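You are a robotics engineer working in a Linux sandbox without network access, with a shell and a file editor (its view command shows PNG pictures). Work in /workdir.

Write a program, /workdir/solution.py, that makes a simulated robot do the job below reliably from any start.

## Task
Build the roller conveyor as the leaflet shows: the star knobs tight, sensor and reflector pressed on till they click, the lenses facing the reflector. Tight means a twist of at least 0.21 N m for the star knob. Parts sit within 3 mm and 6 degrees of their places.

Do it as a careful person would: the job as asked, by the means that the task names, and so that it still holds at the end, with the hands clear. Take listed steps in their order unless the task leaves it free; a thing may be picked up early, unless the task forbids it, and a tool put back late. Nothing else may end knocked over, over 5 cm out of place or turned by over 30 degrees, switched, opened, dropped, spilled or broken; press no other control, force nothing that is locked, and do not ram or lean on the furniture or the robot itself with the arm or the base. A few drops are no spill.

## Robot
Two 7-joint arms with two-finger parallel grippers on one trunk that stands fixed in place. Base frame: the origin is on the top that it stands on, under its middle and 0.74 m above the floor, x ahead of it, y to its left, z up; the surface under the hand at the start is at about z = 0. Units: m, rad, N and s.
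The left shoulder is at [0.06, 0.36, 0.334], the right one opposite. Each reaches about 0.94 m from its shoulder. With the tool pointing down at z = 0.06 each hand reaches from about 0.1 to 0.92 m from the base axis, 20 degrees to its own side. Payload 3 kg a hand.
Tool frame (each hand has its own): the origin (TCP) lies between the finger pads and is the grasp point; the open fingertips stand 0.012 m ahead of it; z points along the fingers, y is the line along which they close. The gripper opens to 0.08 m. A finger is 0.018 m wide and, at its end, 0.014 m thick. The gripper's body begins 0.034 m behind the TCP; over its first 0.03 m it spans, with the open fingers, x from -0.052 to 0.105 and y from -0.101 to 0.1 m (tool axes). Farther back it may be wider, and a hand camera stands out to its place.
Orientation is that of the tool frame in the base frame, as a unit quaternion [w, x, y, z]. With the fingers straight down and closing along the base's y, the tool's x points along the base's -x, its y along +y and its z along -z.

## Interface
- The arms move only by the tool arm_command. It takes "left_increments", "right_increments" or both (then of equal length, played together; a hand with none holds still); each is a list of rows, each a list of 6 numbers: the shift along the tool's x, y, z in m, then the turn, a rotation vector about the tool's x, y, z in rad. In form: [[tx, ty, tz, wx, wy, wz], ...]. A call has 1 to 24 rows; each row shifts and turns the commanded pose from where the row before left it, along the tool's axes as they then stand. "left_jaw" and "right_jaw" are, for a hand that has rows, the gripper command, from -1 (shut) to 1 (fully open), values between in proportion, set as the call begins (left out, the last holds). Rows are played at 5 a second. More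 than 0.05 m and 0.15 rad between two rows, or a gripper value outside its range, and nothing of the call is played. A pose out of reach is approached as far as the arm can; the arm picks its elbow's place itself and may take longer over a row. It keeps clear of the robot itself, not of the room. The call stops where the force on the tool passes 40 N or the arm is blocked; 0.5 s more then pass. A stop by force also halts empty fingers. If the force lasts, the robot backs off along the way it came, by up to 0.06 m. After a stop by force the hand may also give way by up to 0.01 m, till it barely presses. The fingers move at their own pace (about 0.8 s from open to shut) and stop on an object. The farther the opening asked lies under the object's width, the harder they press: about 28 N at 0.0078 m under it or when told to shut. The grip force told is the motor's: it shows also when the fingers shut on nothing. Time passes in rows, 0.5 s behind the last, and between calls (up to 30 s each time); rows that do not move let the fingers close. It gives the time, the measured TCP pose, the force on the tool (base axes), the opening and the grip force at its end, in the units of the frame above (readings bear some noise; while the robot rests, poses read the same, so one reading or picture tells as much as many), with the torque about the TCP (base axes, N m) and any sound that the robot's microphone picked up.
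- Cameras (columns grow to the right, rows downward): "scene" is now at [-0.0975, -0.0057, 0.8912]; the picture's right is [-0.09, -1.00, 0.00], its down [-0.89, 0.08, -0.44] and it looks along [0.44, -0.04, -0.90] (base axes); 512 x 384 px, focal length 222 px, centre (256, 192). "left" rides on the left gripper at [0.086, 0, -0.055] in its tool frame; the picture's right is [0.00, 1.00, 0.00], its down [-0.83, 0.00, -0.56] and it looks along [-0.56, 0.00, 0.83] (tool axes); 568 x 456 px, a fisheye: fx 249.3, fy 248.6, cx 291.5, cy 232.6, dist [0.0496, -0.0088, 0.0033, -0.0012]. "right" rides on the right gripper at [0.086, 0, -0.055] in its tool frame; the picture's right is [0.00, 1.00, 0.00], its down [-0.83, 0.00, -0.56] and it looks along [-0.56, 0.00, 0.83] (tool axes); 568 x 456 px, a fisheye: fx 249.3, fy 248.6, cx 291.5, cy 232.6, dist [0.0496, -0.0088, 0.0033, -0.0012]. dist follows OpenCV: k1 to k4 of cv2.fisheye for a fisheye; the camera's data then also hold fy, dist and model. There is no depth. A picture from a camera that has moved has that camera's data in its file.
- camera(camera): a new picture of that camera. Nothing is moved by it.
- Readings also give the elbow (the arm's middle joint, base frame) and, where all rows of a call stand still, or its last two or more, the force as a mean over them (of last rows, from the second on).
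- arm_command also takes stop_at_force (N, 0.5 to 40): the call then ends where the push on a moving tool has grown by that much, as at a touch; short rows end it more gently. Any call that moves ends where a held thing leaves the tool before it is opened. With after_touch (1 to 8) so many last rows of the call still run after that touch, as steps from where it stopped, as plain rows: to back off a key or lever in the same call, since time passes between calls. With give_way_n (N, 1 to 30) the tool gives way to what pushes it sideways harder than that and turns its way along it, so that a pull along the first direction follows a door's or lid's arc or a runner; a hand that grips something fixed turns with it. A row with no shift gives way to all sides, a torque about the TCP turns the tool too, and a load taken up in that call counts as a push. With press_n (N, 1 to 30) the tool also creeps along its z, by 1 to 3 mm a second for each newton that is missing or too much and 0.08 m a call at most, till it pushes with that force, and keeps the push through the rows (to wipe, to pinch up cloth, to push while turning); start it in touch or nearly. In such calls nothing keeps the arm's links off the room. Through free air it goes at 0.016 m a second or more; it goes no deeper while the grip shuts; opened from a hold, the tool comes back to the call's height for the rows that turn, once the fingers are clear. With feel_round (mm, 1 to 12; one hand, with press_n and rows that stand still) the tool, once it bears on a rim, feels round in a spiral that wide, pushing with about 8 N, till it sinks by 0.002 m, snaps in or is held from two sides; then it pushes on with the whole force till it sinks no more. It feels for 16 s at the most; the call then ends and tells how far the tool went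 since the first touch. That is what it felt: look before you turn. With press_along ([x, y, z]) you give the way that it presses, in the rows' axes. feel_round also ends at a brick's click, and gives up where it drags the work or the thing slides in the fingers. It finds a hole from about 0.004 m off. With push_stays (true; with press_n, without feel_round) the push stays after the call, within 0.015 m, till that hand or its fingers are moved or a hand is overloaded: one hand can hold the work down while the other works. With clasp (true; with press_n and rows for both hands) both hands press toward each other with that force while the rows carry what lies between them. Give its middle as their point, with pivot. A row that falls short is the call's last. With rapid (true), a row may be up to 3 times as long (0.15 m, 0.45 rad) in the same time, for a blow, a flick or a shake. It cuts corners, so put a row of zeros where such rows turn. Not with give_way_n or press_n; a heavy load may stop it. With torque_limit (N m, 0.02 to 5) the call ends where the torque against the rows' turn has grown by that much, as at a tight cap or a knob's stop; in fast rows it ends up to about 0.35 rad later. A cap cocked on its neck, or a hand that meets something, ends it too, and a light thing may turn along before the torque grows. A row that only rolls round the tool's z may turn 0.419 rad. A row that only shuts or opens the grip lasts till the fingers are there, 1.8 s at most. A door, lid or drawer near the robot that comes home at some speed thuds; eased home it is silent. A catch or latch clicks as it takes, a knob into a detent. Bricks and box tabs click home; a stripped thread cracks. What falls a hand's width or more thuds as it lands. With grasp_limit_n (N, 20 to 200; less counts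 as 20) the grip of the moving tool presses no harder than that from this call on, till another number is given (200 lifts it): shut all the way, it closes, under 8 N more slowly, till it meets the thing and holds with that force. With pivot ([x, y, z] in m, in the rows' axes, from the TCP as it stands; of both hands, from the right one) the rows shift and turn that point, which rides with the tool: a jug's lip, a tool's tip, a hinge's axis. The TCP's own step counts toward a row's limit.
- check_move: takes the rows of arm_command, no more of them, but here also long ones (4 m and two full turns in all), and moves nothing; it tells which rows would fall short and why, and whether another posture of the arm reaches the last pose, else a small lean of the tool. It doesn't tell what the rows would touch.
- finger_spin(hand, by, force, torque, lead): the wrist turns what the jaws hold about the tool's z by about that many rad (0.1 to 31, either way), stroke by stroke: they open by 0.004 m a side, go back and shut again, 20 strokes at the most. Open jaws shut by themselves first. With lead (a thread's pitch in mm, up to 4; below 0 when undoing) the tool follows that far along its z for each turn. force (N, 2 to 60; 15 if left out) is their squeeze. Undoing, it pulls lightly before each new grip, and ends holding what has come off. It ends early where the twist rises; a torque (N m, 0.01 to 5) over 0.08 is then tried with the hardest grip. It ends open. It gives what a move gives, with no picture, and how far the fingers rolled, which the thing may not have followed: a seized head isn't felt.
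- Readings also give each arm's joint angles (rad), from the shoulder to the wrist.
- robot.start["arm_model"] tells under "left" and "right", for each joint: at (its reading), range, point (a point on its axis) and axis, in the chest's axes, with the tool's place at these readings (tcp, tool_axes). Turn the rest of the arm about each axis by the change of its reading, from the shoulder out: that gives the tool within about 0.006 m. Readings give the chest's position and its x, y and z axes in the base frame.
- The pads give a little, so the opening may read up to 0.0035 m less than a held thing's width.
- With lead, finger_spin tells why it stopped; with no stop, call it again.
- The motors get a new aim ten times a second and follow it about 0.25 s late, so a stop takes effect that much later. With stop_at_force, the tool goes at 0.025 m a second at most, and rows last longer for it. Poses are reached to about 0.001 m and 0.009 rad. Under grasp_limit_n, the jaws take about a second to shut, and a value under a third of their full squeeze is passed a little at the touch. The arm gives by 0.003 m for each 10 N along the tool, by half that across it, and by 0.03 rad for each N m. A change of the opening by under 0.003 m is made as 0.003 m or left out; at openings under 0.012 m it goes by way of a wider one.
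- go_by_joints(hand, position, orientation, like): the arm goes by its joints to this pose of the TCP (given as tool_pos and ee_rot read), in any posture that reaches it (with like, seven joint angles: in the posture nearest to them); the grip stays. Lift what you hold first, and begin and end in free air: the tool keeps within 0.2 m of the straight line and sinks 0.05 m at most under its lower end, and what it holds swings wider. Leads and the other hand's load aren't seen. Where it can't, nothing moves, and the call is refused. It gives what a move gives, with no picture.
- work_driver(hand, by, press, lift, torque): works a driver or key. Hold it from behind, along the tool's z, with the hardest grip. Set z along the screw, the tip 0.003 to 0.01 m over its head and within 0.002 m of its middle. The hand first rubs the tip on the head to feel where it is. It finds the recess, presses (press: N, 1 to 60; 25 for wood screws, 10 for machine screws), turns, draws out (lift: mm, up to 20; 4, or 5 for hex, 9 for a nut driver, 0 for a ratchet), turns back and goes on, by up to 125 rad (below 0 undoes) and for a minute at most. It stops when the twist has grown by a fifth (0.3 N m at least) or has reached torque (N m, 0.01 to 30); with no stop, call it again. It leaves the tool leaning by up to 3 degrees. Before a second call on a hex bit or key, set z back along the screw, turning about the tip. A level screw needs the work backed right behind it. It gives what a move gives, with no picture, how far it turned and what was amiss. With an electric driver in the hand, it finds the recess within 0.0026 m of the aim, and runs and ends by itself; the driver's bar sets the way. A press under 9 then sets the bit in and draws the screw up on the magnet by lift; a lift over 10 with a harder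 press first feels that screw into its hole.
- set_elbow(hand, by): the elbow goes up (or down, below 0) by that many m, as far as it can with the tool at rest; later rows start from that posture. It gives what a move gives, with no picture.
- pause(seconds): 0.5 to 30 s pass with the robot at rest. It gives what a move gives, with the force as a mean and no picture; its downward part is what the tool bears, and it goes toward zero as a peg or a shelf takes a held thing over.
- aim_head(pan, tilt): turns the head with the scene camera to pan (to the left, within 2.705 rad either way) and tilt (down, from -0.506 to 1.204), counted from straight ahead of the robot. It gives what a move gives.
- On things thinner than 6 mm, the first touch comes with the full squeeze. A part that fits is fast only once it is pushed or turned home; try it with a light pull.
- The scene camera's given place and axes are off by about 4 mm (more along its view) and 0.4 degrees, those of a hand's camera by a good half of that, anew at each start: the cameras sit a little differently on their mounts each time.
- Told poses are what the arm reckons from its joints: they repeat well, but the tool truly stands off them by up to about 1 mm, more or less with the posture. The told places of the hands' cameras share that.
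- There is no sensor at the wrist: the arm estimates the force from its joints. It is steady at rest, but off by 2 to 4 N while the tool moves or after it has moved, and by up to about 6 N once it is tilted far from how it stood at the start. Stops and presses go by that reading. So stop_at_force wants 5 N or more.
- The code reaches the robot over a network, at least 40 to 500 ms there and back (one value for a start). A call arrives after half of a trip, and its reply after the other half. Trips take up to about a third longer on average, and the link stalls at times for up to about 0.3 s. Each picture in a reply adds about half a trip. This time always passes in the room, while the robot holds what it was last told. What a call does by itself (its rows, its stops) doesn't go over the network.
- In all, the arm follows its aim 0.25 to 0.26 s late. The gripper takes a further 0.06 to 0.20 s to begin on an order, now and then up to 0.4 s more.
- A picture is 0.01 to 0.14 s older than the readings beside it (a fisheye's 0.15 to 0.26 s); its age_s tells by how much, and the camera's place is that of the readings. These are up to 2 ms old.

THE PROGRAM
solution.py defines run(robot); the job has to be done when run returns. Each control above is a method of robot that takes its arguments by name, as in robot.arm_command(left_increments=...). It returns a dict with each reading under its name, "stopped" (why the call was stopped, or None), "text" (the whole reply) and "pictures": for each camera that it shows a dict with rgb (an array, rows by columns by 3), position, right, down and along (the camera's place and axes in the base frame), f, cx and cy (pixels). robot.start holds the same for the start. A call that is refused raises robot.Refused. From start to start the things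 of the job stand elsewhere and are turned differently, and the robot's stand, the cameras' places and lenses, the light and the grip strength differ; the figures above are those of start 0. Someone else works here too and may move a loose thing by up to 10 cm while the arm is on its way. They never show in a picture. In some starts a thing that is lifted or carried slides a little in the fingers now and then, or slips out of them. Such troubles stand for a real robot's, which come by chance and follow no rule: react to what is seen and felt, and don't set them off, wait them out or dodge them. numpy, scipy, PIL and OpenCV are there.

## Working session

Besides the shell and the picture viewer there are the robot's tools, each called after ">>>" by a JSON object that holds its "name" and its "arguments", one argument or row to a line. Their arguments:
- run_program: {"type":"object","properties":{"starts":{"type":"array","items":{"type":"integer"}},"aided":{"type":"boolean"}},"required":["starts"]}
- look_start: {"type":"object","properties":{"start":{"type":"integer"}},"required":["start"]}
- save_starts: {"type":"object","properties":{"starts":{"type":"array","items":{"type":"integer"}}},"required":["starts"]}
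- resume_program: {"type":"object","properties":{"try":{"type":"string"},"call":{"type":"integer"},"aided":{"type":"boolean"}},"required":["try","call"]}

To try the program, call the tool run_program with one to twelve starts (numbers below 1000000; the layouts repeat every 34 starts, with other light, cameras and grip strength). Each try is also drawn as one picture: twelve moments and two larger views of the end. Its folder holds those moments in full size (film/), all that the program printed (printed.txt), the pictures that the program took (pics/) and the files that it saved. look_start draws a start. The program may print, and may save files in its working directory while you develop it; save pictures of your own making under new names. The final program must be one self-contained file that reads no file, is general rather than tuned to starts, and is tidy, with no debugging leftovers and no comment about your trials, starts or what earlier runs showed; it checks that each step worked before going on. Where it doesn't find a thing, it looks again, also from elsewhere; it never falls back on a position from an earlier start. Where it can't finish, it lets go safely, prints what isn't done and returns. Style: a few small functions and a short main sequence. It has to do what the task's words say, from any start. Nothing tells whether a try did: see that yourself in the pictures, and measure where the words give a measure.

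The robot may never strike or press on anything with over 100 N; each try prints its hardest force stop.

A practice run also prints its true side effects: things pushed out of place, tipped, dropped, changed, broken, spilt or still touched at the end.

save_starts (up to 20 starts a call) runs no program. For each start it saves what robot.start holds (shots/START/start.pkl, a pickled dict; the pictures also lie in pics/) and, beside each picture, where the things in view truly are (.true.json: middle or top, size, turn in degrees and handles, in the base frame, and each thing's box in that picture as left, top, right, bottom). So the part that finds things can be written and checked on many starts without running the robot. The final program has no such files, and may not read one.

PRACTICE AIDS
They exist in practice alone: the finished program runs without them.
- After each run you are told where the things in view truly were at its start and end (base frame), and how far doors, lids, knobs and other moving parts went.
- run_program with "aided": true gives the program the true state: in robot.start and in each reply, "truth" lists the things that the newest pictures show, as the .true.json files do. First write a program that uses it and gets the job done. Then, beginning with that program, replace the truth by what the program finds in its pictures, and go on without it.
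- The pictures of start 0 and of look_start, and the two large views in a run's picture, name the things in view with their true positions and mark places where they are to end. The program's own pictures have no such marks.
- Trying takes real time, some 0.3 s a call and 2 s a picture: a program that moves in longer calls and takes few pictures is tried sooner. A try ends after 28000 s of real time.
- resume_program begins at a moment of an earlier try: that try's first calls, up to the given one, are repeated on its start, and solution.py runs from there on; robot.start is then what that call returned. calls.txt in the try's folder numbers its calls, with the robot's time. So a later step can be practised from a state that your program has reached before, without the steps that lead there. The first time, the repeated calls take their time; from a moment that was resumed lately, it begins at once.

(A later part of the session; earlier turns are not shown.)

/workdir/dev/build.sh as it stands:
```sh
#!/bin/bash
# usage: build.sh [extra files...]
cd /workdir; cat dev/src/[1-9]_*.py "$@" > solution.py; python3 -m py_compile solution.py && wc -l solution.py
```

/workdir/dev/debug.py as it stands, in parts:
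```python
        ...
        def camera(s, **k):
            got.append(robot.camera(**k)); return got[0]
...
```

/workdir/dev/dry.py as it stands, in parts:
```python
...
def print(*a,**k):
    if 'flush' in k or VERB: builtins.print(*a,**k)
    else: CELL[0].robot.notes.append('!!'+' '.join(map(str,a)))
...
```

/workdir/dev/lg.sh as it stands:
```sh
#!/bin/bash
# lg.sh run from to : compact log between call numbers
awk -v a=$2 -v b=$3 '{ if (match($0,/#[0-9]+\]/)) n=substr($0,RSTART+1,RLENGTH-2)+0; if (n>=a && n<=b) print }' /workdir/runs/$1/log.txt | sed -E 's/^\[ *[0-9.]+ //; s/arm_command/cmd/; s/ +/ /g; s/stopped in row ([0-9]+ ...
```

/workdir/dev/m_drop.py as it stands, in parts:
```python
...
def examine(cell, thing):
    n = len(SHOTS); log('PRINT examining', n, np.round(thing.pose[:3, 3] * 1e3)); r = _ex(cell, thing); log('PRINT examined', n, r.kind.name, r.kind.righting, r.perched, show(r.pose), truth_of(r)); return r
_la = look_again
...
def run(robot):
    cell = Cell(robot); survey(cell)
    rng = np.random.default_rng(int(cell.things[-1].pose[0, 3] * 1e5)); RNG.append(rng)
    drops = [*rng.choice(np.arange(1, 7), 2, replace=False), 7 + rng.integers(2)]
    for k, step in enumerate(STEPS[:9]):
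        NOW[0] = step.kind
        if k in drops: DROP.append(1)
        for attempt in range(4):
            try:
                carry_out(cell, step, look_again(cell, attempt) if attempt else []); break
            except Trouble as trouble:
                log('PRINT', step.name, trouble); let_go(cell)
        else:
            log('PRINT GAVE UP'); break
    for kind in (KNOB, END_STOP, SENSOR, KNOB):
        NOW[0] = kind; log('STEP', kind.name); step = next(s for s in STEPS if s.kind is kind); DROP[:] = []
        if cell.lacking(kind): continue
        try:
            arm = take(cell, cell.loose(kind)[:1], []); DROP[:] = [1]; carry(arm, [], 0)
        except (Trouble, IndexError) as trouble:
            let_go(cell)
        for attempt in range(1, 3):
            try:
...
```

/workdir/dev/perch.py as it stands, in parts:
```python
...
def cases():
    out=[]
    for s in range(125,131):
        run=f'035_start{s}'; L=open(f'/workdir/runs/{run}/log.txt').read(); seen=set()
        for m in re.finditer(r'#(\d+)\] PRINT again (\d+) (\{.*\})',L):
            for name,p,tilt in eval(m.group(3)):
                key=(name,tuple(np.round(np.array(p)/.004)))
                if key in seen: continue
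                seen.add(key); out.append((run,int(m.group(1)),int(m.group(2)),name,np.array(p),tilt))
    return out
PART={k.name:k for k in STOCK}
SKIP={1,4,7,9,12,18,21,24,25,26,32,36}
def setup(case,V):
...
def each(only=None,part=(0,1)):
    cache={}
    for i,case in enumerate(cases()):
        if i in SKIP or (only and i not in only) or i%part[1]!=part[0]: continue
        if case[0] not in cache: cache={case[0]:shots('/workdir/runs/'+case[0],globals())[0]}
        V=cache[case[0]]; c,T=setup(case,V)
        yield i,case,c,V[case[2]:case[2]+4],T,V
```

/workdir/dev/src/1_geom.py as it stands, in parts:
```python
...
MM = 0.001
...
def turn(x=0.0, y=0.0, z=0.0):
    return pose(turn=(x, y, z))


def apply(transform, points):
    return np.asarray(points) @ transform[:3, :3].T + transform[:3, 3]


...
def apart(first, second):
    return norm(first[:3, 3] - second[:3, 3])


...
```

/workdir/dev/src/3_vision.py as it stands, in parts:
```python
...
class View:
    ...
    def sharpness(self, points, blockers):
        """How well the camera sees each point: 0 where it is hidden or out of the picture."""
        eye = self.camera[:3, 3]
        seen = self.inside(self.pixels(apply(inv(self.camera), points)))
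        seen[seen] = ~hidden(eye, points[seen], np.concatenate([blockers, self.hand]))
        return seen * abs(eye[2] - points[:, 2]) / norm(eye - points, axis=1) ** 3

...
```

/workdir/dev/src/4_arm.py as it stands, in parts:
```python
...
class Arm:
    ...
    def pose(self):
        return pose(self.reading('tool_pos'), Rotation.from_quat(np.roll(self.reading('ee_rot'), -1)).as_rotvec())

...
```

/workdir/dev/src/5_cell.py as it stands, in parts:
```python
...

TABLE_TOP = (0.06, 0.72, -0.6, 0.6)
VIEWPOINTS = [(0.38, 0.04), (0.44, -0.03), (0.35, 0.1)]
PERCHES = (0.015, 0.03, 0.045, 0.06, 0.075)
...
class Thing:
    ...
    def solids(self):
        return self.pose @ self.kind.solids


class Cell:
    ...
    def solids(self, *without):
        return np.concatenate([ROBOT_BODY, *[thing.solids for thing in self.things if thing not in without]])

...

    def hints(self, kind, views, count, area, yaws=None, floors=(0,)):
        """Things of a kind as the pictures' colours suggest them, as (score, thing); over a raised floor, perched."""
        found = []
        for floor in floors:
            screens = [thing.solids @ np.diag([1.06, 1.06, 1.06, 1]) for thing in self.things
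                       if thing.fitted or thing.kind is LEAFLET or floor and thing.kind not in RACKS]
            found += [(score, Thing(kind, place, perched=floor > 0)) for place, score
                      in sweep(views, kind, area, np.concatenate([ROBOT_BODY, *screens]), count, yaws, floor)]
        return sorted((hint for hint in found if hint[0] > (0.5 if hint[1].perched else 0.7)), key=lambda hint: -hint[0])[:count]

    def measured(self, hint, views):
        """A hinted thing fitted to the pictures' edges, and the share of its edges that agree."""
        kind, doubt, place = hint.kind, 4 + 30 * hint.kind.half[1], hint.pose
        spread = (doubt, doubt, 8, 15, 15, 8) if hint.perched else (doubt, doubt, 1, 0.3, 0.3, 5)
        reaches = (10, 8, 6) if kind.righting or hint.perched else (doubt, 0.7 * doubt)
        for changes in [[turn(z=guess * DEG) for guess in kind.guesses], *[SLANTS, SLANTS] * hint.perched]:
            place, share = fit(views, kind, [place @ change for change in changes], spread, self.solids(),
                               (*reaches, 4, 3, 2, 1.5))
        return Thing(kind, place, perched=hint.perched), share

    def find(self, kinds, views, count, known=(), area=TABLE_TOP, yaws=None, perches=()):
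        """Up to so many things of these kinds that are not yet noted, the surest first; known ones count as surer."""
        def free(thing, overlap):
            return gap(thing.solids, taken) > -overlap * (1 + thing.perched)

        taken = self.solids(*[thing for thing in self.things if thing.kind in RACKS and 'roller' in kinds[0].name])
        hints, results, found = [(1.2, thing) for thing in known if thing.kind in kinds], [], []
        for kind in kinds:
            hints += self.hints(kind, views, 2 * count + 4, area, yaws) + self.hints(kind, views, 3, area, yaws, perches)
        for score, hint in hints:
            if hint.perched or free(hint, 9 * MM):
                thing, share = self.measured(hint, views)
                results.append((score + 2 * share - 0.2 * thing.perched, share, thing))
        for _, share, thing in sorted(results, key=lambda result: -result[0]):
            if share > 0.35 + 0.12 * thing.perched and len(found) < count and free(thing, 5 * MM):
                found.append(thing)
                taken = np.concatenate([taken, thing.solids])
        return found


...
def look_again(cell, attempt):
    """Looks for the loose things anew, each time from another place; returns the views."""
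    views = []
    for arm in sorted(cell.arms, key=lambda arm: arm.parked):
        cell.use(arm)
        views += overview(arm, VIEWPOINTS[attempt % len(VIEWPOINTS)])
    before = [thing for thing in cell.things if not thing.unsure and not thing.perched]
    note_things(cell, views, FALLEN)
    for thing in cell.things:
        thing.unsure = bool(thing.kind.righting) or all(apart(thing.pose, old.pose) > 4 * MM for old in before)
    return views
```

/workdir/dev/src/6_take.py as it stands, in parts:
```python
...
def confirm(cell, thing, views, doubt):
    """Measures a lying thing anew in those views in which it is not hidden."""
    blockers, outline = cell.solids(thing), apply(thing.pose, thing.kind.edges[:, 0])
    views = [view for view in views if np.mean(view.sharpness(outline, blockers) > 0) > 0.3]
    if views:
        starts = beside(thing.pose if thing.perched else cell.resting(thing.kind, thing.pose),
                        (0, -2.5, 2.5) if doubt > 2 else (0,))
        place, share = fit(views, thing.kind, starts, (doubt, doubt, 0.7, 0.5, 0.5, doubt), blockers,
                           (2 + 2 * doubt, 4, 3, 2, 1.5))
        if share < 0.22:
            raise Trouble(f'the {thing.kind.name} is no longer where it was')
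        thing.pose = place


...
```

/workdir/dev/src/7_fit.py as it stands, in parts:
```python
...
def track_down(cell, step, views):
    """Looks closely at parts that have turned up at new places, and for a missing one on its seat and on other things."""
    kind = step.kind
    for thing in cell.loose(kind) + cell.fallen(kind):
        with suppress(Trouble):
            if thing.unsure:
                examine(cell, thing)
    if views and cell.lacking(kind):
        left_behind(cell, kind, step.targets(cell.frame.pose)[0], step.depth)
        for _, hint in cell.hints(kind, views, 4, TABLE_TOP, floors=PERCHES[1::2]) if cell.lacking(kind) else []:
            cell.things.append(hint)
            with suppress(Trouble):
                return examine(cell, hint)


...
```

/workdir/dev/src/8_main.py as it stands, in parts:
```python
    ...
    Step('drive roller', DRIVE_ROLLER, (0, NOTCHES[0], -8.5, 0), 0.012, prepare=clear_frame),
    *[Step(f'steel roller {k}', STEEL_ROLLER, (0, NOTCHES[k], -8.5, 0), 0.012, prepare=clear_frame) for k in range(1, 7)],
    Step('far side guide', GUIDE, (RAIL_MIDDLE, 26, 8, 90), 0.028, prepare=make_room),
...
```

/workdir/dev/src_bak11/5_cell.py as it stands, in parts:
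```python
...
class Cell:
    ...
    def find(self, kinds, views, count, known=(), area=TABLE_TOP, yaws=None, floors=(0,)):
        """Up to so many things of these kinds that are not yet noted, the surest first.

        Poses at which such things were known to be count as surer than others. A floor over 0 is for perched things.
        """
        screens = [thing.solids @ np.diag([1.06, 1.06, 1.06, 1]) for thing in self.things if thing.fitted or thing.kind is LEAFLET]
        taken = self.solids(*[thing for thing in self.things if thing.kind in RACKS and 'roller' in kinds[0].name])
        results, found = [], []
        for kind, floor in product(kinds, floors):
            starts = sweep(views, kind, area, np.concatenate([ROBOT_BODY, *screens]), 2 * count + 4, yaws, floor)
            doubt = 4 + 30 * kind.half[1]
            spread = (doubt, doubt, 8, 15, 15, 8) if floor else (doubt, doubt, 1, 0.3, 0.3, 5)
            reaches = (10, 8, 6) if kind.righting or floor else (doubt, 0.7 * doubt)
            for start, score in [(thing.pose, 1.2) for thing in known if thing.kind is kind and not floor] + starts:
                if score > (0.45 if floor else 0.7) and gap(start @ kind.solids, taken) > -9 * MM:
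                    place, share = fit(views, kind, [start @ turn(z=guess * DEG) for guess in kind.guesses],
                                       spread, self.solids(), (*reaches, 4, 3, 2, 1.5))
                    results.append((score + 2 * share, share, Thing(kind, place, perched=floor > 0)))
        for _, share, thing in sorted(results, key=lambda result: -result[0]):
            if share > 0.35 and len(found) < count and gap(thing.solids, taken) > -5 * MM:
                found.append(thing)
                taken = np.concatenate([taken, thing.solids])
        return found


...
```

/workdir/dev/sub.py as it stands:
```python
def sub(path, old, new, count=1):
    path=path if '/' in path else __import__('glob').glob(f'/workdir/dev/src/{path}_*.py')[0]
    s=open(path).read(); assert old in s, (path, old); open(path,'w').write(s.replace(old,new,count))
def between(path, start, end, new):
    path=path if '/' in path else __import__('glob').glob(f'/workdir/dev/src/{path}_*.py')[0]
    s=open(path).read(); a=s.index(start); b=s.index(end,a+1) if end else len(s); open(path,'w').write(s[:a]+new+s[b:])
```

```bash
cd /workdir; for r in 034_start137 034_start156 034_start150 030_start55 030_start49; do echo == $r; grep -B7 -m1 "left the tool" runs/$r/log.txt | grep "arm_command\|go_by" | tail -3 | sed 's/ F \[.*w / w /' | cut -c1-150; done; cat /tmp/fallen_new.txt | cut -c1-220 | head -5
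```

```text
== 034_start137
[ 391.1 #245] arm_command right 1 {'right_jaw': -1.0} [175.3 158.9  22. ] w 0.0196  
[ 392.5 #246] arm_command right 4 {} [176.8 159.1  72.4] w 0.0196  
[ 395.4 #249] arm_command right 13 {} [440.7  70.4 122.4] w the measured one {'q': array([ 0.41,  0.4 ,  0.41,  2.2 , -0.09,  0.47, -0.77])}
== 034_start156
[ 221.9 #169] arm_command right 1 {'right_jaw': -1.0} [ 440.8 -326.    25.3] w 0.0243  
[ 223.3 #170] arm_command right 4 {} [ 440.2 -326.1   75.4] w 0.0243  
[ 225.6 #173] arm_command right 13 {} [ 415.8 -105.1  140.3] w the measured one {'q': array([ 0.29,  0.04,  0.33,  2.61, -0.04,  0.49,  0.39])}
== 034_start150
[ 749.8 #406] arm_command left 1 {'left_jaw': -1.0} [400.7 261.8  31.9] w 0.0269  
[ 751.4 #407] arm_command left 4 {} [400.6 262.1  81.4] w 0.0269  
[ 754.4 #410] arm_command left 17 {} [420.7 184.  134.3] w the measured one {'q': array([ 0.79, -0.03, -0.34,  2.72, -0.02,  0.46, -0.76])}
== 030_start55
[ 342.0 #208] arm_command right 4 {} [ 558.8 -391.2   80.6] w 0.0195  
[ 346.0 #211] arm_command right 14 {} [ 329.6 -103.9  149.3] w 0.0195  
[ 349.7 #213] arm_command right 14 {} [ 560.6 -390.8   74.4] w the measured one {'heard': 'thud', 'q': array([-0.17,  0.35,  0.1 ,  2.39, -0.09,  0.4 
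== 030_start49
[ 216.3 #107] arm_command left 3 {} [ 331.1 -103.1  150.3] w 0.0196  
[ 222.7 #109] arm_command left 3 {} [ 330.9 -102.8  199.8] w 0.0196  
[ 224.8 #110] go_by_joints left 0 {} [499.7 168.3 197.4] w the measured one {'heard': 'thud', 'like': array([-0.17, -0.08, -0.18,  2.5 , -0.2 ,  1.23,
032_start10 over r knob 0/0 d2 | r knob 0/0 d1 | **r knob 60/0 d123 | **r knob 90/0 d408 | **sensor 90/0 d335 | lector 0/0 d1 | d stop 90/90 d2 34s

032_start21 over r knob 0/0 d1 | r knob 0/0 d1 | **r knob 180/0 d33 | r knob 180/180 d1 | **sensor 0/180 d63 | **lector 90/0 d134 | d stop 90/91 d1 33s

032_start25 over r knob 0/0 d2 | r knob 0/0 d1 | **r knob 180/0 d203 | r knob 0/0 d2 | **sensor 90/90 d352 | **lector 90/99 d915 35s
```

```bash
cd /workdir; PYTHONPATH=dev python3 - <<'E'
from sub import *
sub('5',"""        return Thing(kind, place, perched=hint.perched), share
""","""        roll = np.arctan2(place[2, 1], place[2, 2]) * ('roller' in kind.name)
        return Thing(kind, place @ turn(x=-roll), perched=hint.perched), share
""")
sub('5',"apart(thing.pose, old.pose) > 4 * MM","apart(thing.pose, old.pose) > 8 * MM")
E
for s in 126 129 131; do echo == $s; grep -h "PRINT exam\|PRINT again" runs/036_start$s/log.txt | sed 's/^\[ *[0-9.]* //; s/PRINT //; s/steel roller/R/g' | cut -c1-48 | sed 's/examining//' | head -22 | tr '\n' ' '; echo; done
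```

```text
== 126
#115] again 26 {('R', (0.394, -0.143, 0.027), 10 #124]  33 [548. 582.  80.] #138]  36 [ 226. -524.   80.] #155]  39 [ 202. -542.   50.] #167]  42 [ 394. -132.   50.] #283] again 69 {('R', (0.394, -0.143, 0.027), 10 #289]  76 [546. 582.  80.] #298]  79 [ 628. -482.   50.] #312]  82 [ 226. -526.   80.] #324]  85 [ 202. -544.   50.] #359] again 88 {('R', (0.394, -0.143, 0.027), 10 #365]  95 [586. 572.  50.] #374]  98 [ 204. -494.   80.] #388]  101 [ 188. -522.   50.] #403]  104 [502. 520.  80.] #436] again 107 {('R', (0.394, -0.143, 0.027), 1 #442]  114 [580. 502.  80.] #456]  117 [ 212. -510.   80.] #470]  120 [502. 598.  80.] #485]  123 [ 192. -532.   50.] #548] again 129 {('star knob', (0.382, 0.092, 0. #557]  136 [224. 320.  72.] 
== 129
#148] again 32 set() #148]  37 [204. -36.  13.] #160] examined 37 R 0 False [202.76 -33.83  11.9 #268] again 61 {('R', (0.411, 0.09, 0.077), 4)} #274]  68 [ 652. -560.   50.] #289]  71 [ 690. -562.   50.] #295]  73 [ 590. -500.   80.] #304]  76 [ 226. -598.   80.] #345] again 79 {('R', (0.411, 0.09, 0.077), 4)} #345]  84 [ 533. -219.   20.] #366]  89 [ 204. -566.   80.] #382]  92 [ 188. -600.   50.] #397]  95 [ 320. -566.   80.] #409]  98 [ 270. -566.   80.] #444] again 101 {('R', (0.411, 0.09, 0.077), 4)} #444]  106 [ 533. -221.   20.] #465]  111 [ 212. -580.   80.] #481]  114 [412.  92.  80.] #493] examined 114 R 0 True [412.43  90.31  76.1 #512]  123 [174.  -5.   6.] #524] examined 123 side guide 0 False [175.22  - #569] again 130 {('side guide', (0.391, -0.309,  
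== 131
#177] again 41 {('R', (0.381, 0.024, 0.043), 144 #183]  48 [ 224. -524.   80.] #200]  51 [ 202. -540.   50.] #215]  54 [548. 578.  80.] #226]  57 [706. 384.  80.] #276] again 63 {('R', (0.381, 0.024, 0.043), 144 #276]  68 [ 560. -417.    9.] #291]  71 [ 564. -114.   19.] #300] examined 71 R 0 True [ 670.  -178.4   78.  #306]  76 [ 528. -352.   50.] #315]  79 [498. 516.  80.] #326]  82 [ 204. -492.   80.] #341]  85 [ 188. -520.   50.] #379] again 88 {('R', (0.381, 0.024, 0.043), 144 #379]  93 [ 556. -402.   19.] #390]  96 [ 563. -109.   19.] #409]  101 [588. 500.  80.] #421]  104 [ 210. -508.   80.] #435]  107 [ 192. -530.   50.] #453]  110 [504. 596.  80.] #531] again 120 {('star knob', (0.452, 0.191, 0. #531]  125 [478. 156.  11.] 
```

```bash
cd /workdir; PYTHONPATH=dev python3 - <<'E'
from sub import *
sub('5',"""    def hints(self""","""    def shown(self, thing, view):
        \"\"\"The share of a thing that other things leave open to a camera.\"\"\"
        return np.mean(view.sharpness(apply(thing.pose, thing.kind.edges[:, 0]), self.solids(thing)) > 0)

    def hints(self""")
sub('5',"""                results.append((score + 2 * share - 0.2 * thing.perched, share, thing))
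""","""                if not thing.perched or share > 0.47 and np.mean([self.shown(thing, view) for view in views]) > 0.55:
                    results.append((score + 2 * share - 0.2 * thing.perched, share, thing))
""")
sub('5',"share > 0.35 + 0.12 * thing.perched and","share > 0.35 and")
sub('6',"""    blockers, outline = cell.solids(thing), apply(thing.pose, thing.kind.edges[:, 0])
    views = [view for view in views if np.mean(view.sharpness(outline, blockers) > 0) > 0.3]
""","""    views = [view for view in views if cell.shown(thing, view) > 0.3]
""")
sub('6',"(doubt, doubt, 0.7, 0.5, 0.5, doubt), blockers,","(doubt, doubt, 0.7, 0.5, 0.5, doubt), cell.solids(thing),")
sub('5',"TABLE_TOP = (0.06, 0.72, -0.6, 0.6)\n","TABLE_TOP, TABLE_MIDDLE = (0.06, 0.72, -0.6, 0.6), (0.15, 0.6, -0.42, 0.42)\n")
sub('7',"cell.hints(kind, views, 4, TABLE_TOP,","cell.hints(kind, views, 4, TABLE_MIDDLE,")
E
cat > /tmp/e6.py <<'E'
exec(open('/workdir/dev/perch.py').read().replace("range(125,131)","(125,126,127,128,129,131)").replace("035_","036_").replace("SKIP={1,4,7,9,12,18,21,24,25,26,32,36}","SKIP=()"))
for i,(run,call,n,name,p,tilt),c,W,T,V in each(part=(int(sys.argv[1]),2)):
    if p[2]<.024: continue
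    k=PART[name]; H=c.hints(k,W,6,TABLE_MIDDLE,floors=PERCHES[1::2])
    print(i,run[-3:],name[-6:],(p*1e3).round(),tilt,[f'{s:.2f}:{norm(t.pose[:2,3]-p[:2])*1e3:.0f}' for s,t in H],flush=True)
E
export OMP_NUM_THREADS=1; pkill -f fallen.py; (timeout 560 python3 /tmp/e6.py 0 > /tmp/o0 2>&1 & timeout 560 python3 /tmp/e6.py 1 > /tmp/o1 2>&1; wait); sort -n /tmp/o0 /tmp/o1 | tr -d "'"
```

```text
1 125 d stop [264.  -3.  39.] 90 [0.52:51, 0.52:49, 0.52:20, 0.51:13]
2 125 d stop [ 380. -515.   74.] 90 [0.61:98]
3 126 roller [ 394. -143.   27.] 105 [0.79:11, 0.61:19, 0.52:115]
4 126 r knob [382.  92.  59.] 126 [0.81:291, 0.79:277, 0.70:271, 0.60:22, 0.59:2, 0.58:280]
9 128 roller [242.  42.  28.] 124 [0.69:45, 0.68:12, 0.62:42]
10 128 roller [242.  42.  28.] 124 [0.69:45, 0.68:12, 0.62:42]
11 128 roller [243.  38.  28.] 109 [0.78:7, 0.75:23, 0.71:39, 0.64:41, 0.57:93, 0.57:88]
13 128 d stop [383. 159.  43.] 90 [0.74:11, 0.74:17, 0.72:25, 0.72:31, 0.69:35, 0.66:7]
15 129 roller [411.  90.  77.] 4 [0.80:4, 0.65:371, 0.60:4, 0.59:40]
16 129  guide [ 391. -309.   46.] 86 [0.94:263, 0.79:248, 0.75:1, 0.65:15, 0.51:155]
17 129 r knob [397.  42.  59.] 123 [0.60:1, 0.60:32, 0.58:8, 0.57:402, 0.56:79, 0.55:262]
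18 129 sensor [382.  93.  68.] 136 [0.86:11, 0.73:22]
19 129 r knob [ 438. -105.   59.] 132 [0.64:150, 0.62:146, 0.61:3, 0.57:9, 0.56:532, 0.55:182]
20 131 roller [381.  24.  43.] 144 [0.74:8, 0.67:1, 0.54:266]
22 131 r knob [452. 191.  59.] 131 [0.67:218, 0.62:109, 0.61:250, 0.60:308, 0.59:176, 0.59:144]
23 131 d stop [401. -31.  39.] 77 [0.66:13, 0.62:19, 0.57:17, 0.57:17, 0.55:24, 0.55:21]
```

```bash
cd /workdir; sed -i 's/rng.choice(np.arange(1, 7), 2, replace=False)/rng.choice(np.arange(2, 7), 1, replace=False)/; s/for kind in (KNOB, END_STOP, SENSOR, KNOB):/for kind in (KNOB, END_STOP, SENSOR):/; s/for attempt in range(4):/for attempt in range(3):/' dev/m_drop.py; dev/build.sh dev/m_drop.py dev/debug.py; mkdir -p /tmp/old && sed -n 1,12p dev/data.py | grep -n "src"
```

```text
1986 solution.py
12:    return ''.join(open(f).read() for f in sorted(glob.glob('/workdir/dev/src/[1-9]_*.py')))
```

>>> {"name": "run_program", "arguments": {
  "starts": [126,128,131,132,133,136],
  "aided": true
}}

```text
start 126: the program ran to its end; ended at 817 s after 428 calls; force stops 0; side effects: none; picture: runs/037_start126/film.png
truly, at the start (base frame, m): drive roller middle [0.494, 0.373, 0.02], turned -90.0 degrees; steel roller middle [0.448, 0.373, 0.02], turned -90.0 degrees; steel roller middle [0.54, 0.374, 0.02], turned -90.0 degrees; steel roller middle [0.586, 0.374, 0.02], turned -90.0 degrees; steel roller middle [0.439, -0.278, 0.02], turned -89.0 degrees; steel roller middle [0.485, -0.277, 0.02], turned -89.0 degrees; steel roller middle [0.531, -0.277, 0.02], turned -89.0 degrees; side guide middle [0.206, 0.107, 0.008], turned -89.0 degrees; side guide middle [0.28, 0.069, 0.008], turned -93.0 degrees; end stop middle [0.167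, -0.207, 0.023], turned 16.0 degrees; star knob middle [0.185, 0.328, 0.012], turned -66.0 degrees; star knob middle [0.291, -0.168, 0.012], turned -73.0 degrees; star knob middle [0.363, 0.314, 0.012], turned -109.0 degrees; star knob middle [0.289, -0.275, 0.012], turned -54.0 degrees; light sensor middle [0.233, -0.31, 0.018], turned -80.0 degrees; reflector middle [0.288, 0.366, 0.018], turned -70.0 degrees
truly, at the end (base frame, m): drive roller middle [0.407, 0.213, 0.052], turned -180.0 degrees; steel roller middle [0.408, 0.166, 0.052], turned -180.0 degrees; steel roller middle [0.454, 0.106, 0.044], turned 79.0 degrees; steel roller middle [0.586, 0.374, 0.02], turned -90.0 degrees; steel roller middle [0.439, -0.278, 0.02], turned -89.0 degrees; steel roller middle [0.485, -0.277, 0.02], turned -89.0 degrees; steel roller middle [0.531, -0.277, 0.02], turned -89.0 degrees; side guide middle [0.206, 0.107, 0.008], turned -89.0 degrees; side guide middle [0.28, 0.069, 0.008], turned -93.0 degrees; end stop middle [0.378, -0.45, 0.023], turned 91.0 degrees; star knob middle [0.451, -0.041, 0.014], turned -48.0 degrees; star knob middle [0.291, -0.168, 0.012], turned -73.0 degrees; star knob middle [0.363, 0.314, 0.012], turned -109.0 degrees; star knob middle [0.289, -0.275, 0.012], turned -54.0 degrees; light sensor middle [0.419, 0.075, 0.018], turned -104.0 degrees; reflector middle [0.288, 0.366, 0.018], turned -70.0 degrees

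start 128: the program ran to its end; ended at 1352 s after 597 calls; force stops 1, the hardest at 40 N; side effects: none; picture: runs/037_start128/film.png
truly, at the start (base frame, m): drive roller middle [0.428, 0.427, 0.02], turned -113.0 degrees; steel roller middle [0.385, 0.445, 0.02], turned -113.0 degrees; steel roller middle [0.47, 0.409, 0.02], turned -113.0 degrees; steel roller middle [0.512, 0.391, 0.02], turned -113.0 degrees; steel roller middle [0.348, -0.329, 0.02], turned -83.0 degrees; steel roller middle [0.394, -0.323, 0.02], turned -83.0 degrees; steel roller middle [0.439, -0.317, 0.02], turned -83.0 degrees; side guide middle [0.163, 0.014, 0.008], turned -79.0 degrees; side guide middle [0.249, 0.019, 0.008], turned -98.0 degrees; end stop middle [0.165, -0.231, 0.023], turned -5.0 degrees; star knob middle [0.233, 0.296, 0.012], turned -91.0 degrees; star knob middle [0.382, -0.165, 0.012], turned -98.0 degrees; star knob middle [0.236, 0.228, 0.012], turned -84.0 degrees; star knob middle [0.286, -0.286, 0.012], turned -81.0 degrees; light sensor middle [0.228, -0.207, 0.018], turned -76.0 degrees; reflector middle [0.235, 0.341, 0.018], turned -120.0 degrees
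truly, at the end (base frame, m): drive roller middle [0.407, 0.213, 0.052], turned 0.0 degrees; steel roller middle [0.407, 0.165, 0.052], turned 180.0 degrees; steel roller middle [0.407, 0.021, 0.052], turned 0.0 degrees; steel roller middle [0.407, 0.069, 0.052], turned 0.0 degrees; steel roller middle [0.407, -0.027, 0.052], turned 0.0 degrees; steel roller middle [0.429, -0.017, 0.012], turned -55.0 degrees; steel roller middle [0.407, 0.117, 0.052], turned 0.0 degrees; side guide middle [0.163, 0.014, 0.008], turned -79.0 degrees; side guide middle [0.249, 0.019, 0.008], turned -98.0 degrees; end stop middle [0.59, 0.509, 0.023], turned 67.0 degrees; star knob middle [0.428, 0.045, 0.059], turned 96.0 degrees; star knob middle [0.382, -0.165, 0.012], turned -98.0 degrees; star knob middle [0.236, 0.228, 0.012], turned -84.0 degrees; star knob middle [0.286, -0.286, 0.012], turned -81.0 degrees; light sensor middle [0.422, -0.07, 0.01], turned -65.0 degrees; reflector middle [0.235, 0.341, 0.018], turned -120.0 degrees

start 131: the program ran to its end; ended at 1699 s after 860 calls; force stops 3, the hardest at 40 N; side effects: none; picture: runs/037_start131/film.png
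truly, at the start (base frame, m): drive roller middle [0.508, 0.383, 0.02], turned -78.0 degrees; steel roller middle [0.463, 0.374, 0.02], turned -78.0 degrees; steel roller middle [0.553, 0.393, 0.02], turned -78.0 degrees; steel roller middle [0.598, 0.403, 0.02], turned -78.0 degrees; steel roller middle [0.369, -0.255, 0.02], turned -98.0 degrees; steel roller middle [0.415, -0.261, 0.02], turned -98.0 degrees; steel roller middle [0.46, -0.267, 0.02], turned -98.0 degrees; side guide middle [0.204, 0.084, 0.008], turned -83.0 degrees; side guide middle [0.284, 0.069, 0.008], turned -95.0 degrees; end stop middle [0.123, -0.172, 0.023], turned -15.0 degrees; star knob middle [0.377, 0.318, 0.012], turned -86.0 degrees; star knob middle [0.382, -0.038, 0.012], turned -58.0 degrees; star knob middle [0.327, 0.291, 0.012], turned -118.0 degrees; star knob middle [0.208, -0.211, 0.012], turned -89.0 degrees; light sensor middle [0.287, -0.3, 0.018], turned -101.0 degrees; reflector middle [0.297, 0.375, 0.018], turned -110.0 degrees
truly, at the end (base frame, m): drive roller middle [0.407, 0.213, 0.052], turned 180.0 degrees; steel roller middle [0.407, 0.165, 0.052], turned -180.0 degrees; steel roller middle [0.408, -0.075, 0.052], turned 0.0 degrees; steel roller middle [0.407, 0.117, 0.052], turned 180.0 degrees; steel roller middle [0.407, -0.027, 0.052], turned 0.0 degrees; steel roller middle [0.407, 0.021, 0.052], turned 0.0 degrees; steel roller middle [0.407, 0.069, 0.052], turned 0.0 degrees; side guide middle [0.474, -0.421, 0.008], turned -180.0 degrees; side guide middle [0.284, 0.069, 0.008], turned -95.0 degrees; end stop middle [0.349, 0.36, 0.023], turned -40.0 degrees; star knob middle [0.377, 0.318, 0.012], turned -86.0 degrees; star knob middle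 [0.381, 0.51, 0.012], turned -57.0 degrees; star knob middle [0.366, 0.187, 0.061], turned -93.0 degrees; star knob middle [0.208, -0.211, 0.012], turned -89.0 degrees; light sensor middle [0.383, 0.087, 0.01], turned 76.0 degrees; reflector middle [0.297, 0.375, 0.018], turned -110.0 degrees

start 132: the program ran to its end; ended at 986 s after 465 calls; force stops 0; side effects: none; picture: runs/037_start132/film.png
truly, at the start (base frame, m): drive roller middle [0.417, 0.4, 0.02], turned -73.0 degrees; steel roller middle [0.373, 0.387, 0.02], turned -73.0 degrees; steel roller middle [0.461, 0.414, 0.02], turned -73.0 degrees; steel roller middle [0.505, 0.427, 0.02], turned -73.0 degrees; steel roller middle [0.419, -0.265, 0.02], turned -91.0 degrees; steel roller middle [0.465, -0.266, 0.02], turned -91.0 degrees; steel roller middle [0.511, -0.267, 0.02], turned -91.0 degrees; side guide middle [0.211, 0.15, 0.008], turned -86.0 degrees; side guide middle [0.274, 0.035, 0.008], turned -92.0 degrees; end stop middle [0.17, -0.189, 0.023], turned 1.0 degrees; star knob middle [0.157, 0.292, 0.012], turned -108.0 degrees; star knob middle [0.22, -0.103, 0.012], turned -67.0 degrees; star knob middle [0.347, 0.259, 0.012], turned -107.0 degrees; star knob middle [0.309, -0.293, 0.012], turned -61.0 degrees; light sensor middle [0.211, -0.218, 0.018], turned -97.0 degrees; reflector middle [0.223, 0.34, 0.018], turned -106.0 degrees
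truly, at the end (base frame, m): drive roller middle [0.407, 0.214, 0.052], turned 0.0 degrees; steel roller middle [0.407, 0.165, 0.052], turned -180.0 degrees; steel roller middle [0.408, -0.027, 0.052], turned -180.0 degrees; steel roller middle [0.408, 0.021, 0.052], turned -180.0 degrees; steel roller middle [0.407, 0.118, 0.052], turned -180.0 degrees; steel roller middle [0.407, 0.069, 0.052], turned 0.0 degrees; steel roller middle [0.364, 0.183, 0.073], turned -163.0 degrees; side guide middle [0.211, 0.15, 0.008], turned -86.0 degrees; side guide middle [0.274, 0.035, 0.008], turned -92.0 degrees; end stop middle [0.531, -0.419, 0.023], turned -68.0 degrees; star knob middle [0.157, 0.292, 0.012], turned -108.0 degrees; star knob middle [0.22, -0.103, 0.012], turned -67.0 degrees; star knob middle [0.441, -0.058, 0.012], turned 28.0 degrees; star knob middle [0.309, -0.293, 0.012], turned -61.0 degrees; light sensor middle [0.379, -0.05, 0.01], turned -63.0 degrees; reflector middle [0.223, 0.34, 0.018], turned -106.0 degrees

start 133: the program ran to its end; ended at 1370 s after 738 calls; force stops 0; side effects: none; picture: runs/037_start133/film.png
truly, at the start (base frame, m): drive roller middle [0.404, 0.376, 0.02], turned -80.0 degrees; steel roller middle [0.358, 0.369, 0.02], turned -80.0 degrees; steel roller middle [0.449, 0.384, 0.02], turned -80.0 degrees; steel roller middle [0.494, 0.392, 0.02], turned -80.0 degrees; steel roller middle [0.5, -0.275, 0.02], turned -105.0 degrees; steel roller middle [0.545, -0.287, 0.02], turned -105.0 degrees; steel roller middle [0.589, -0.298, 0.02], turned -105.0 degrees; side guide middle [0.19, -0.02, 0.008], turned -92.0 degrees; side guide middle [0.282, 0.017, 0.008], turned -94.0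 degrees; end stop middle [0.237, -0.27, 0.023], turned 9.0 degrees; star knob middle [0.169, 0.306, 0.012], turned -128.0 degrees; star knob middle [0.29, -0.175, 0.012], turned -77.0 degrees; star knob middle [0.241, 0.286, 0.012], turned -57.0 degrees; star knob middle [0.299, -0.272, 0.012], turned -103.0 degrees; light sensor middle [0.341, -0.197, 0.018], turned -100.0 degrees; reflector middle [0.262, 0.399, 0.018], turned -57.0 degrees
truly, at the end (base frame, m): drive roller middle [0.407, 0.214, 0.052], turned -180.0 degrees; steel roller middle [0.407, 0.165, 0.052], turned -180.0 degrees; steel roller middle [0.407, 0.118, 0.052], turned 0.0 degrees; steel roller middle [0.407, 0.069, 0.052], turned 0.0 degrees; steel roller middle [0.407, -0.027, 0.052], turned 0.0 degrees; steel roller middle [0.407, -0.075, 0.052], turned 180.0 degrees; steel roller middle [0.408, 0.021, 0.052], turned 180.0 degrees; side guide middle [0.484, 0.069, 0.068], turned 90.0 degrees; side guide middle [0.331, 0.069, 0.068], turned -90.0 degrees; end stop middle [0.562, 0.554, 0.007], turned -1.0 degrees; star knob middle [0.169, 0.306, 0.012], turned -128.0 degrees; star knob middle [0.29, -0.175, 0.012], turned -77.0 degrees; star knob middle [0.4, -0.003, 0.058], turned -128.0 degrees; star knob middle [0.314, -0.278, 0.014], turned -118.0 degrees; light sensor middle [0.351, 0.51, 0.018], turned 20.0 degrees; reflector middle [0.262, 0.399, 0.018], turned -57.0 degrees

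start 136: the program ran to its end; ended at 1097 s after 591 calls; force stops 0; side effects: none; picture: runs/037_start136/film.png
truly, at the start (base frame, m): drive roller middle [0.452, 0.284, 0.02], turned -62.0 degrees; steel roller middle [0.412, 0.262, 0.02], turned -62.0 degrees; steel roller middle [0.493, 0.306, 0.02], turned -62.0 degrees; steel roller middle [0.533, 0.328, 0.02], turned -62.0 degrees; steel roller middle [0.435, -0.38, 0.02], turned -90.0 degrees; steel roller middle [0.481, -0.38, 0.02], turned -90.0 degrees; steel roller middle [0.527, -0.38, 0.02], turned -90.0 degrees; side guide middle [0.165, 0.005, 0.008], turned -86.0 degrees; side guide middle [0.237, -0.037, 0.008], turned -83.0 degrees; end stop middle [0.207, -0.309, 0.023], turned 12.0 degrees; star knob middle [0.314, 0.236, 0.012], turned -71.0 degrees; star knob middle [0.33, -0.26, 0.011], turned -60.0 degrees; star knob middle [0.315, 0.162, 0.012], turned -60.0 degrees; star knob middle [0.282, -0.39, 0.012], turned -113.0 degrees; light sensor middle [0.332, -0.354, 0.018], turned -112.0 degrees; reflector middle [0.176, 0.26, 0.018], turned -100.0 degrees
truly, at the end (base frame, m): steel roller middle [0.408, 0.065, 0.052], turned 0.0 degrees; steel roller middle [0.367, -0.169, 0.029], turned -94.0 degrees; steel roller middle [0.407, -0.127, 0.052], turned 0.0 degrees; steel roller middle [0.408, 0.017, 0.052], turned 0.0 degrees; steel roller middle [0.407, -0.031, 0.052], turned 0.0 degrees; steel roller middle [0.407, -0.079, 0.052], turned 0.0 degrees; side guide middle [0.165, 0.005, 0.008], turned -86.0 degrees; side guide middle [0.237, -0.037, 0.008], turned -83.0 degrees; end stop middle [0.411, 0.48, 0.023], turned 85.0 degrees; star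 knob middle [0.226, -0.257, 0.014], turned -34.0 degrees; star knob middle [0.33, -0.26, 0.011], turned -60.0 degrees; star knob middle [0.282, -0.39, 0.012], turned -113.0 degrees; light sensor middle [0.294, 0.003, 0.01], turned -133.0 degrees; reflector middle [0.176, 0.26, 0.018], turned -100.0 degrees; leaflet middle [0.632, -0.064, 0.133], turned -89.0 degrees; roller holder middle [0.472, 0.295, 0.011], turned -62.0 degrees
```

```bash
cd /workdir
for s in 126 128 131 132 133 136; do echo == $s; grep -h PRINT runs/037_start$s/log.txt | grep -v "test drop\|examining\|dropped" | sed 's/PRINT //; s/steel roller/R/g; s/star knob/K/g; s/side guide/G/g; s/end stop/E/g; s/light sensor/S/g; s/array//g; s/^\[ *[0-9.]* //; s/[(){}'"'"']//g; s/  */ /g; s/\(\.[0-9][0-9]\)\([] ]\)/\2/g' | cut -c1-84 | awk '{k=$0; sub(/^#[0-9]+\] (again|examined) [0-9]+/,"",k); sub(/^#[0-9]+\]/,"",k); if(!(k in s)) print; s[k]=1}'; done
```

```text
== 126
#121] again 26 R, 0.453, 0.103, 0.043, 67
#137] examined 33 R 0 True [453 103 45][ 21 -25 76] [453., 103., 43.], 67
#137] R 2 no hand gets at the R
#158] again 36 R, 0.531, -0.277, 0.02, 0, R, 0.453, 0.103, 0.043, 67
#194] examined 46 R 0 True [453 103 44][ 21 -25 76] [453., 103., 43.], 67
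#196] GAVE UP
#239] again 52 set
#248] examined 57 K 90 False [450 -41. 14][ 0 0 -138] [451., -41., 14.], 90
#248] not perched 0 [90, [451., -41., 15.]]
#286] again 63 E, 0.407, -0.057, 0.023, 91
#301] examined 70 E 90 True [406 -57 24][-9 8 84] [407., -57., 23.], 91
#326] examined 76 E -90 False [ 405 -451 75][ 0 0 90] [ 405., -453., 74.], 90
#360] examined 82 E 0 False [ 377 -450 24][-0 -0 1] [ 378., -450., 23.], 0
#360] UP E [ 378. -450. 25.]
#428] examined 93 S 0 False [420 76. 18.7 ][ 0 0. 165] [419., 75., 18.], 0
#428] not perched 0 []
== 128
#202] again 45 R, 0.43, -0.017, 0.012, 96
#226] examined 55 R 0 False [533 -82 19][ 0 -0 86] []
#254] R 6 no hand gets at the R
#288] examined 71 R 0 False [429 -17 15][ 0 -0 123] [430., -17., 12.], 96
#307] again 74 set
#309] GAVE UP
#346] again 82 K, 0.428, 0.045, 0.059, 126
#379] examined 95 K 75 True [427 44 59][ 53.2 13 -24] [428., 45., 59.], 126
#379] no hand gets at the K
#414] examined 103 K 90 False [353 84 14][0 0 0] []
#414] not perched 0 [90, [354., 84., 14.]]
#460] again 109 E, 0.459, 0.121, 0.071, 101
#475] examined 116 E 90 True [459 121 72][ -1 16 169] [459., 121., 71.], 101
#509] examined 122 E -90 False [581 511 75][ -0 0 157] [579., 508., 74.], 90
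#546] examined 128 E 0 False [590 509. 23][ -0 -0 157] [590., 509., 23.], 0
#546] UP E [591. 509. 24.]
#597] examined 139 S 90 False [423 -69 11][ 0 0 -18] [422., -70., 10.], 90
#597] not perched 0 [90, [423., -70., 12.]]
== 131
#135] again 29 R, 0.105, -0.125, 0.012, 146
#172] examined 39 R 0 False [ 109.6 -124 20][ -0. 0. 109] [ 105., -125., 12.], 146
#201] R 3 the left hand was held up: stopped in row 2 left hand: the force on the to
#224] again 49 set
#307] R 6 the left hand was held up: stopped in row 2 left hand: the force on the to
#453] again 99 G, 0.369, -0.168, 0.05, 14
#471] examined 106 G 0 True [ 365 -140 55][ 10 -12 95] [ 369., -168., 50.], 14
#511] far G the G does not go in
#545] again 119 G, 0.496, -0.42, 0.008, 0
#592] GAVE UP
#629] again 137 K, 0.366, 0.187, 0.061, 21
#688] not perched 1 []
#725] again 159 E, 0.225, 0.127, 0.016, 96
#743] examined 166 E 90 True [224 126.1 14.6 ][-4 -7 49.3 ] [225., 127., 16.], 96
#782] examined 172 E -90 False [348 450 73][ -0 -0 139] [348., 451., 74.], 90
#814] examined 178 E 0 False [348 356 23][-1 -0 49] [349., 360., 23.], 180
#814] UP E [349. 356. 23.]
#854] again 184 S, 0.383, 0.087, 0.01, 90
== 132
#166] again 38 R, 0.364, 0.183, 0.074, 42, R, 0.505, 0.427, 0.02, 0
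#226] R 6 no loose R is to be seen
#246] again 60 R, 0.364, 0.183, 0.074, 42
#289] examined 75 R 0 False [569.2 -10 20][ 0 -0 89] []
#289] R 6 no hand gets at the R
#291] GAVE UP
#331] again 80 set
#340] examined 85 K 0 False [440 -58 11][-0 0 27] [441., -58., 12.], 0
#340] not perched 0 []
#383] again 91 E, 0.401, 0.06, 0.087, 0
#398] examined 98 E 0 True [402 59 87][ 0.5 0 111] [401., 60., 87.], 0
#414] UP E [ 530. -420. 23.]
#465] examined 112 S 90 False [379 -49 10. ][ -0 -0. -64] [379., -50., 10.], 90
#465] not perched 0 [90, [379., -50., 10.]]
== 133
#184] again 44 R, 0.354, 0.183, 0.074, 52
#199] examined 51 R 0 True [353 183 73][ 0 -2 28] [354., 183., 74.], 52
#315] again 76 G, 0.395, -0.172, 0.046, 164
#342] examined 86 G 0 True [ 395 -172 45][13 -9 63] [ 395., -172., 46.], 164
#409] again 98 K, 0.4, -0.003, 0.058, 123
#427] examined 103 K 90 False [ 313 -277 14.1 ][ -0 0.1 151] [ 314., -278., 14.], 90
#439] examined 106 K 61 False [402 -29 17][ -0 0 -164] []
#439] not perched 0 [90, [ 314., -278., 14.], 61, [403., -29., 17.]]
#481] again 112 E, 0.418, 0.058, 0.071, 90
#496] examined 119 E 90 True [418 58 71][ -0 -1 109.5 ] [418., 58., 71.], 90
#528] examined 125 E -90 False [618 389.3 73][ 0 0 20] [619., 389., 74.], 90
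#543] the left hand was held up: stopped in row 16 left hand: the held thing left th
#561] again 131 set
#572] examined 136 E 90 False [561 553.6 6][ -0 -0 112] [562., 554., 7.], 90
#572] not perched 0 [90, [562., 554., 7.]]
#612] again 142 S, 0.405, 0.184, 0.066, 125
#656] examined 152 S 90 True [405 183 65][-31 -24 -70] [405., 184., 66.], 125
#693] examined 160 S 90 False [561 389 9][ 0 -0 -69] [561., 389., 10.], 90
#732] examined 169 S 0 False [350 509 17.8 ][ 0 -0 -70] [351., 510., 18.], 0
#738] UP S [351. 510. 18.]
== 136
#204] again 45 R, 0.367, -0.169, 0.029, 50
#245] examined 58 R 0 True [ 367 -167 27][-12 13 85] [ 367., -169., 29.], 50
#245] R 5 no hand gets at the R
#276] examined 66 R 0 False [ 531 -213 19][-0 0 90] []
#297] R 6 no hand gets at the R
#346] examined 84 R 0 True [ 367 -170.4 26][-14 16 84] [ 367., -169., 29.], 50
#399] R 6 no loose R is to be seen
#401] GAVE UP
#440] again 103 set
#449] examined 108 K 90 False [ 226 -257 13][ -0 0 -124] [ 226., -257., 14.], 90
#449] not perched 0 [90, [ 226., -257., 14.]]
#508] again 114 E, 0.384, -0.05, 0.087, 0
#529] examined 121 E 0 True [383.3 -49 87][-0 -0 85.6 ] [384., -50., 87.], 0
#545] UP E [410. 480. 23.]
#591] examined 135 S 90 False [293 2 9.5 ][ 0 0 -178] [294., 3., 10.], 90
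#591] not perched 0 [90, [294., 2., 9.]]
```

```bash
cd /workdir; grep -n "40 N\|passed\|held up" runs/037_start131/log.txt runs/037_start128/log.txt | cut -c1-260 | head -8; dev/lg.sh 037_start131 193 202 170
```

```text
runs/037_start131/log.txt:236:[ 353.4 #201] arm_command left 2 {} [ 107.2 -124.1   59.8] F [0.3 0.4 1.4] T 0.1 w 0.0314 stopped in row 2 (left hand): the force on the tool passed its limit at 40 N (the readings are from after the stop); the commanded pose is n
runs/037_start131/log.txt:237:[ 353.4 #201] PRINT steel roller 3 the left hand was held up: stopped in row 2 (left hand): the force on the tool passed its limit at 40 N (the readings are from after the stop); the commanded pose is now the measured one
runs/037_start131/log.txt:379:[ 541.5 #307] arm_command left 2 {} [ 110.9 -140.3   59.6] F [ 0.8 -0.4  2.2] T 0.03 w 0.0314 stopped in row 2 (left hand): the force on the tool passed its limit at 40 N (the readings are from after the stop); the commanded pose 
runs/037_start131/log.txt:380:[ 541.5 #307] PRINT steel roller 6 the left hand was held up: stopped in row 2 (left hand): the force on the tool passed its limit at 40 N (the readings are from after the stop); the commanded pose is now the measured one
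runs/037_start131/log.txt:414:[ 618.2 #339] arm_command left 2 {} [ 105.6 -124.6   60.6] F [ 1.9 -0.2  5.1] T 0.14 w 0.0312 stopped in row 2 (left hand): the force on the tool passed its limit at 40 N (the readings are from after the stop); the commanded pose 
runs/037_start131/log.txt:415:[ 618.2 #339] PRINT steel roller 6 the left hand was held up: stopped in row 2 (left hand): the force on the tool passed its limit at 40 N (the readings are from after the stop); the commanded pose is now the measured one
runs/037_start128/log.txt:67:[ 116.3 #62] arm_command left 10 {'stop_at_force': 8} [407.9 212.4  55.3] F [-0.3 -0.1 -2.6] T 0.06 w 0.024 stopped in row 10 (left hand): the force on the tool passed its limit at 40 N (the readings are from after the stop); the c
#193] cmd left 3  [407.8 117. 106.7] F [ 0.1 -0.3 -2.4] T -0.14 w 0.0315 
#194] look left 47
#194] fit steel roller [47] [-0.34 -0.19 0.14][-0. 0.01 -0.09] 0.50 ERR [ 0.8 -0.7 -0.5] yaw -0.1 tilt 0.0/0
#194] fit steel roller [47] [-0.07 0.73 -4.07][-0.99 4.6 0.94] 0.48 ERR [ 2.1 0. -4.1] yaw 0.9 tilt 4.4/0
#194] STEP steel roller 3
#196] cmd left 4  [407.8 117.4 200.2] F [ 1.6 1.4 -1.5] T -0.17 w 0.0315 
#197] go_by_joints left 0  [190.7 -86.7 200.3] F [ 1.9 -1.4 -0.5] T -0.05 w 0.0315 {like: array([ 0.27, 0.07, 1.02, 2.36, -0.06, 0.92, -3.03]), off: 0.0}
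#199] cmd left 5  [ 109.1 -123.2 86.6] F [0.9 0.7 1.1] T 0.07 w 0.0315 
#200] look left 48
#200] fit steel roller [48] [ 0.28 3.42 -0.42][-0. -0.54 0.39] 0.50 ERR [-0.4 -1.2 0.1] yaw 0.2 tilt 0.5/146
#201] cmd left 2  [ 107.2 -124.1 59.8] F [0.3 0.4 1.4] T 0.1 w 0.0314 STOP2 the force on the tool passed its limit at 40 N (the readings are from after the stop) {q: arra
#201] PRINT steel roller 3 the left hand was held up: STOP2 the force on the tool passed its limit at 40 N (the readings are from after the stop)
#202] cmd left 1 {left_jaw: -0.015000000000000124} [ 107.1 -124.1 59.9] F [-0.3 0.3 -0.1] T 0.07 w 0.0393 
```

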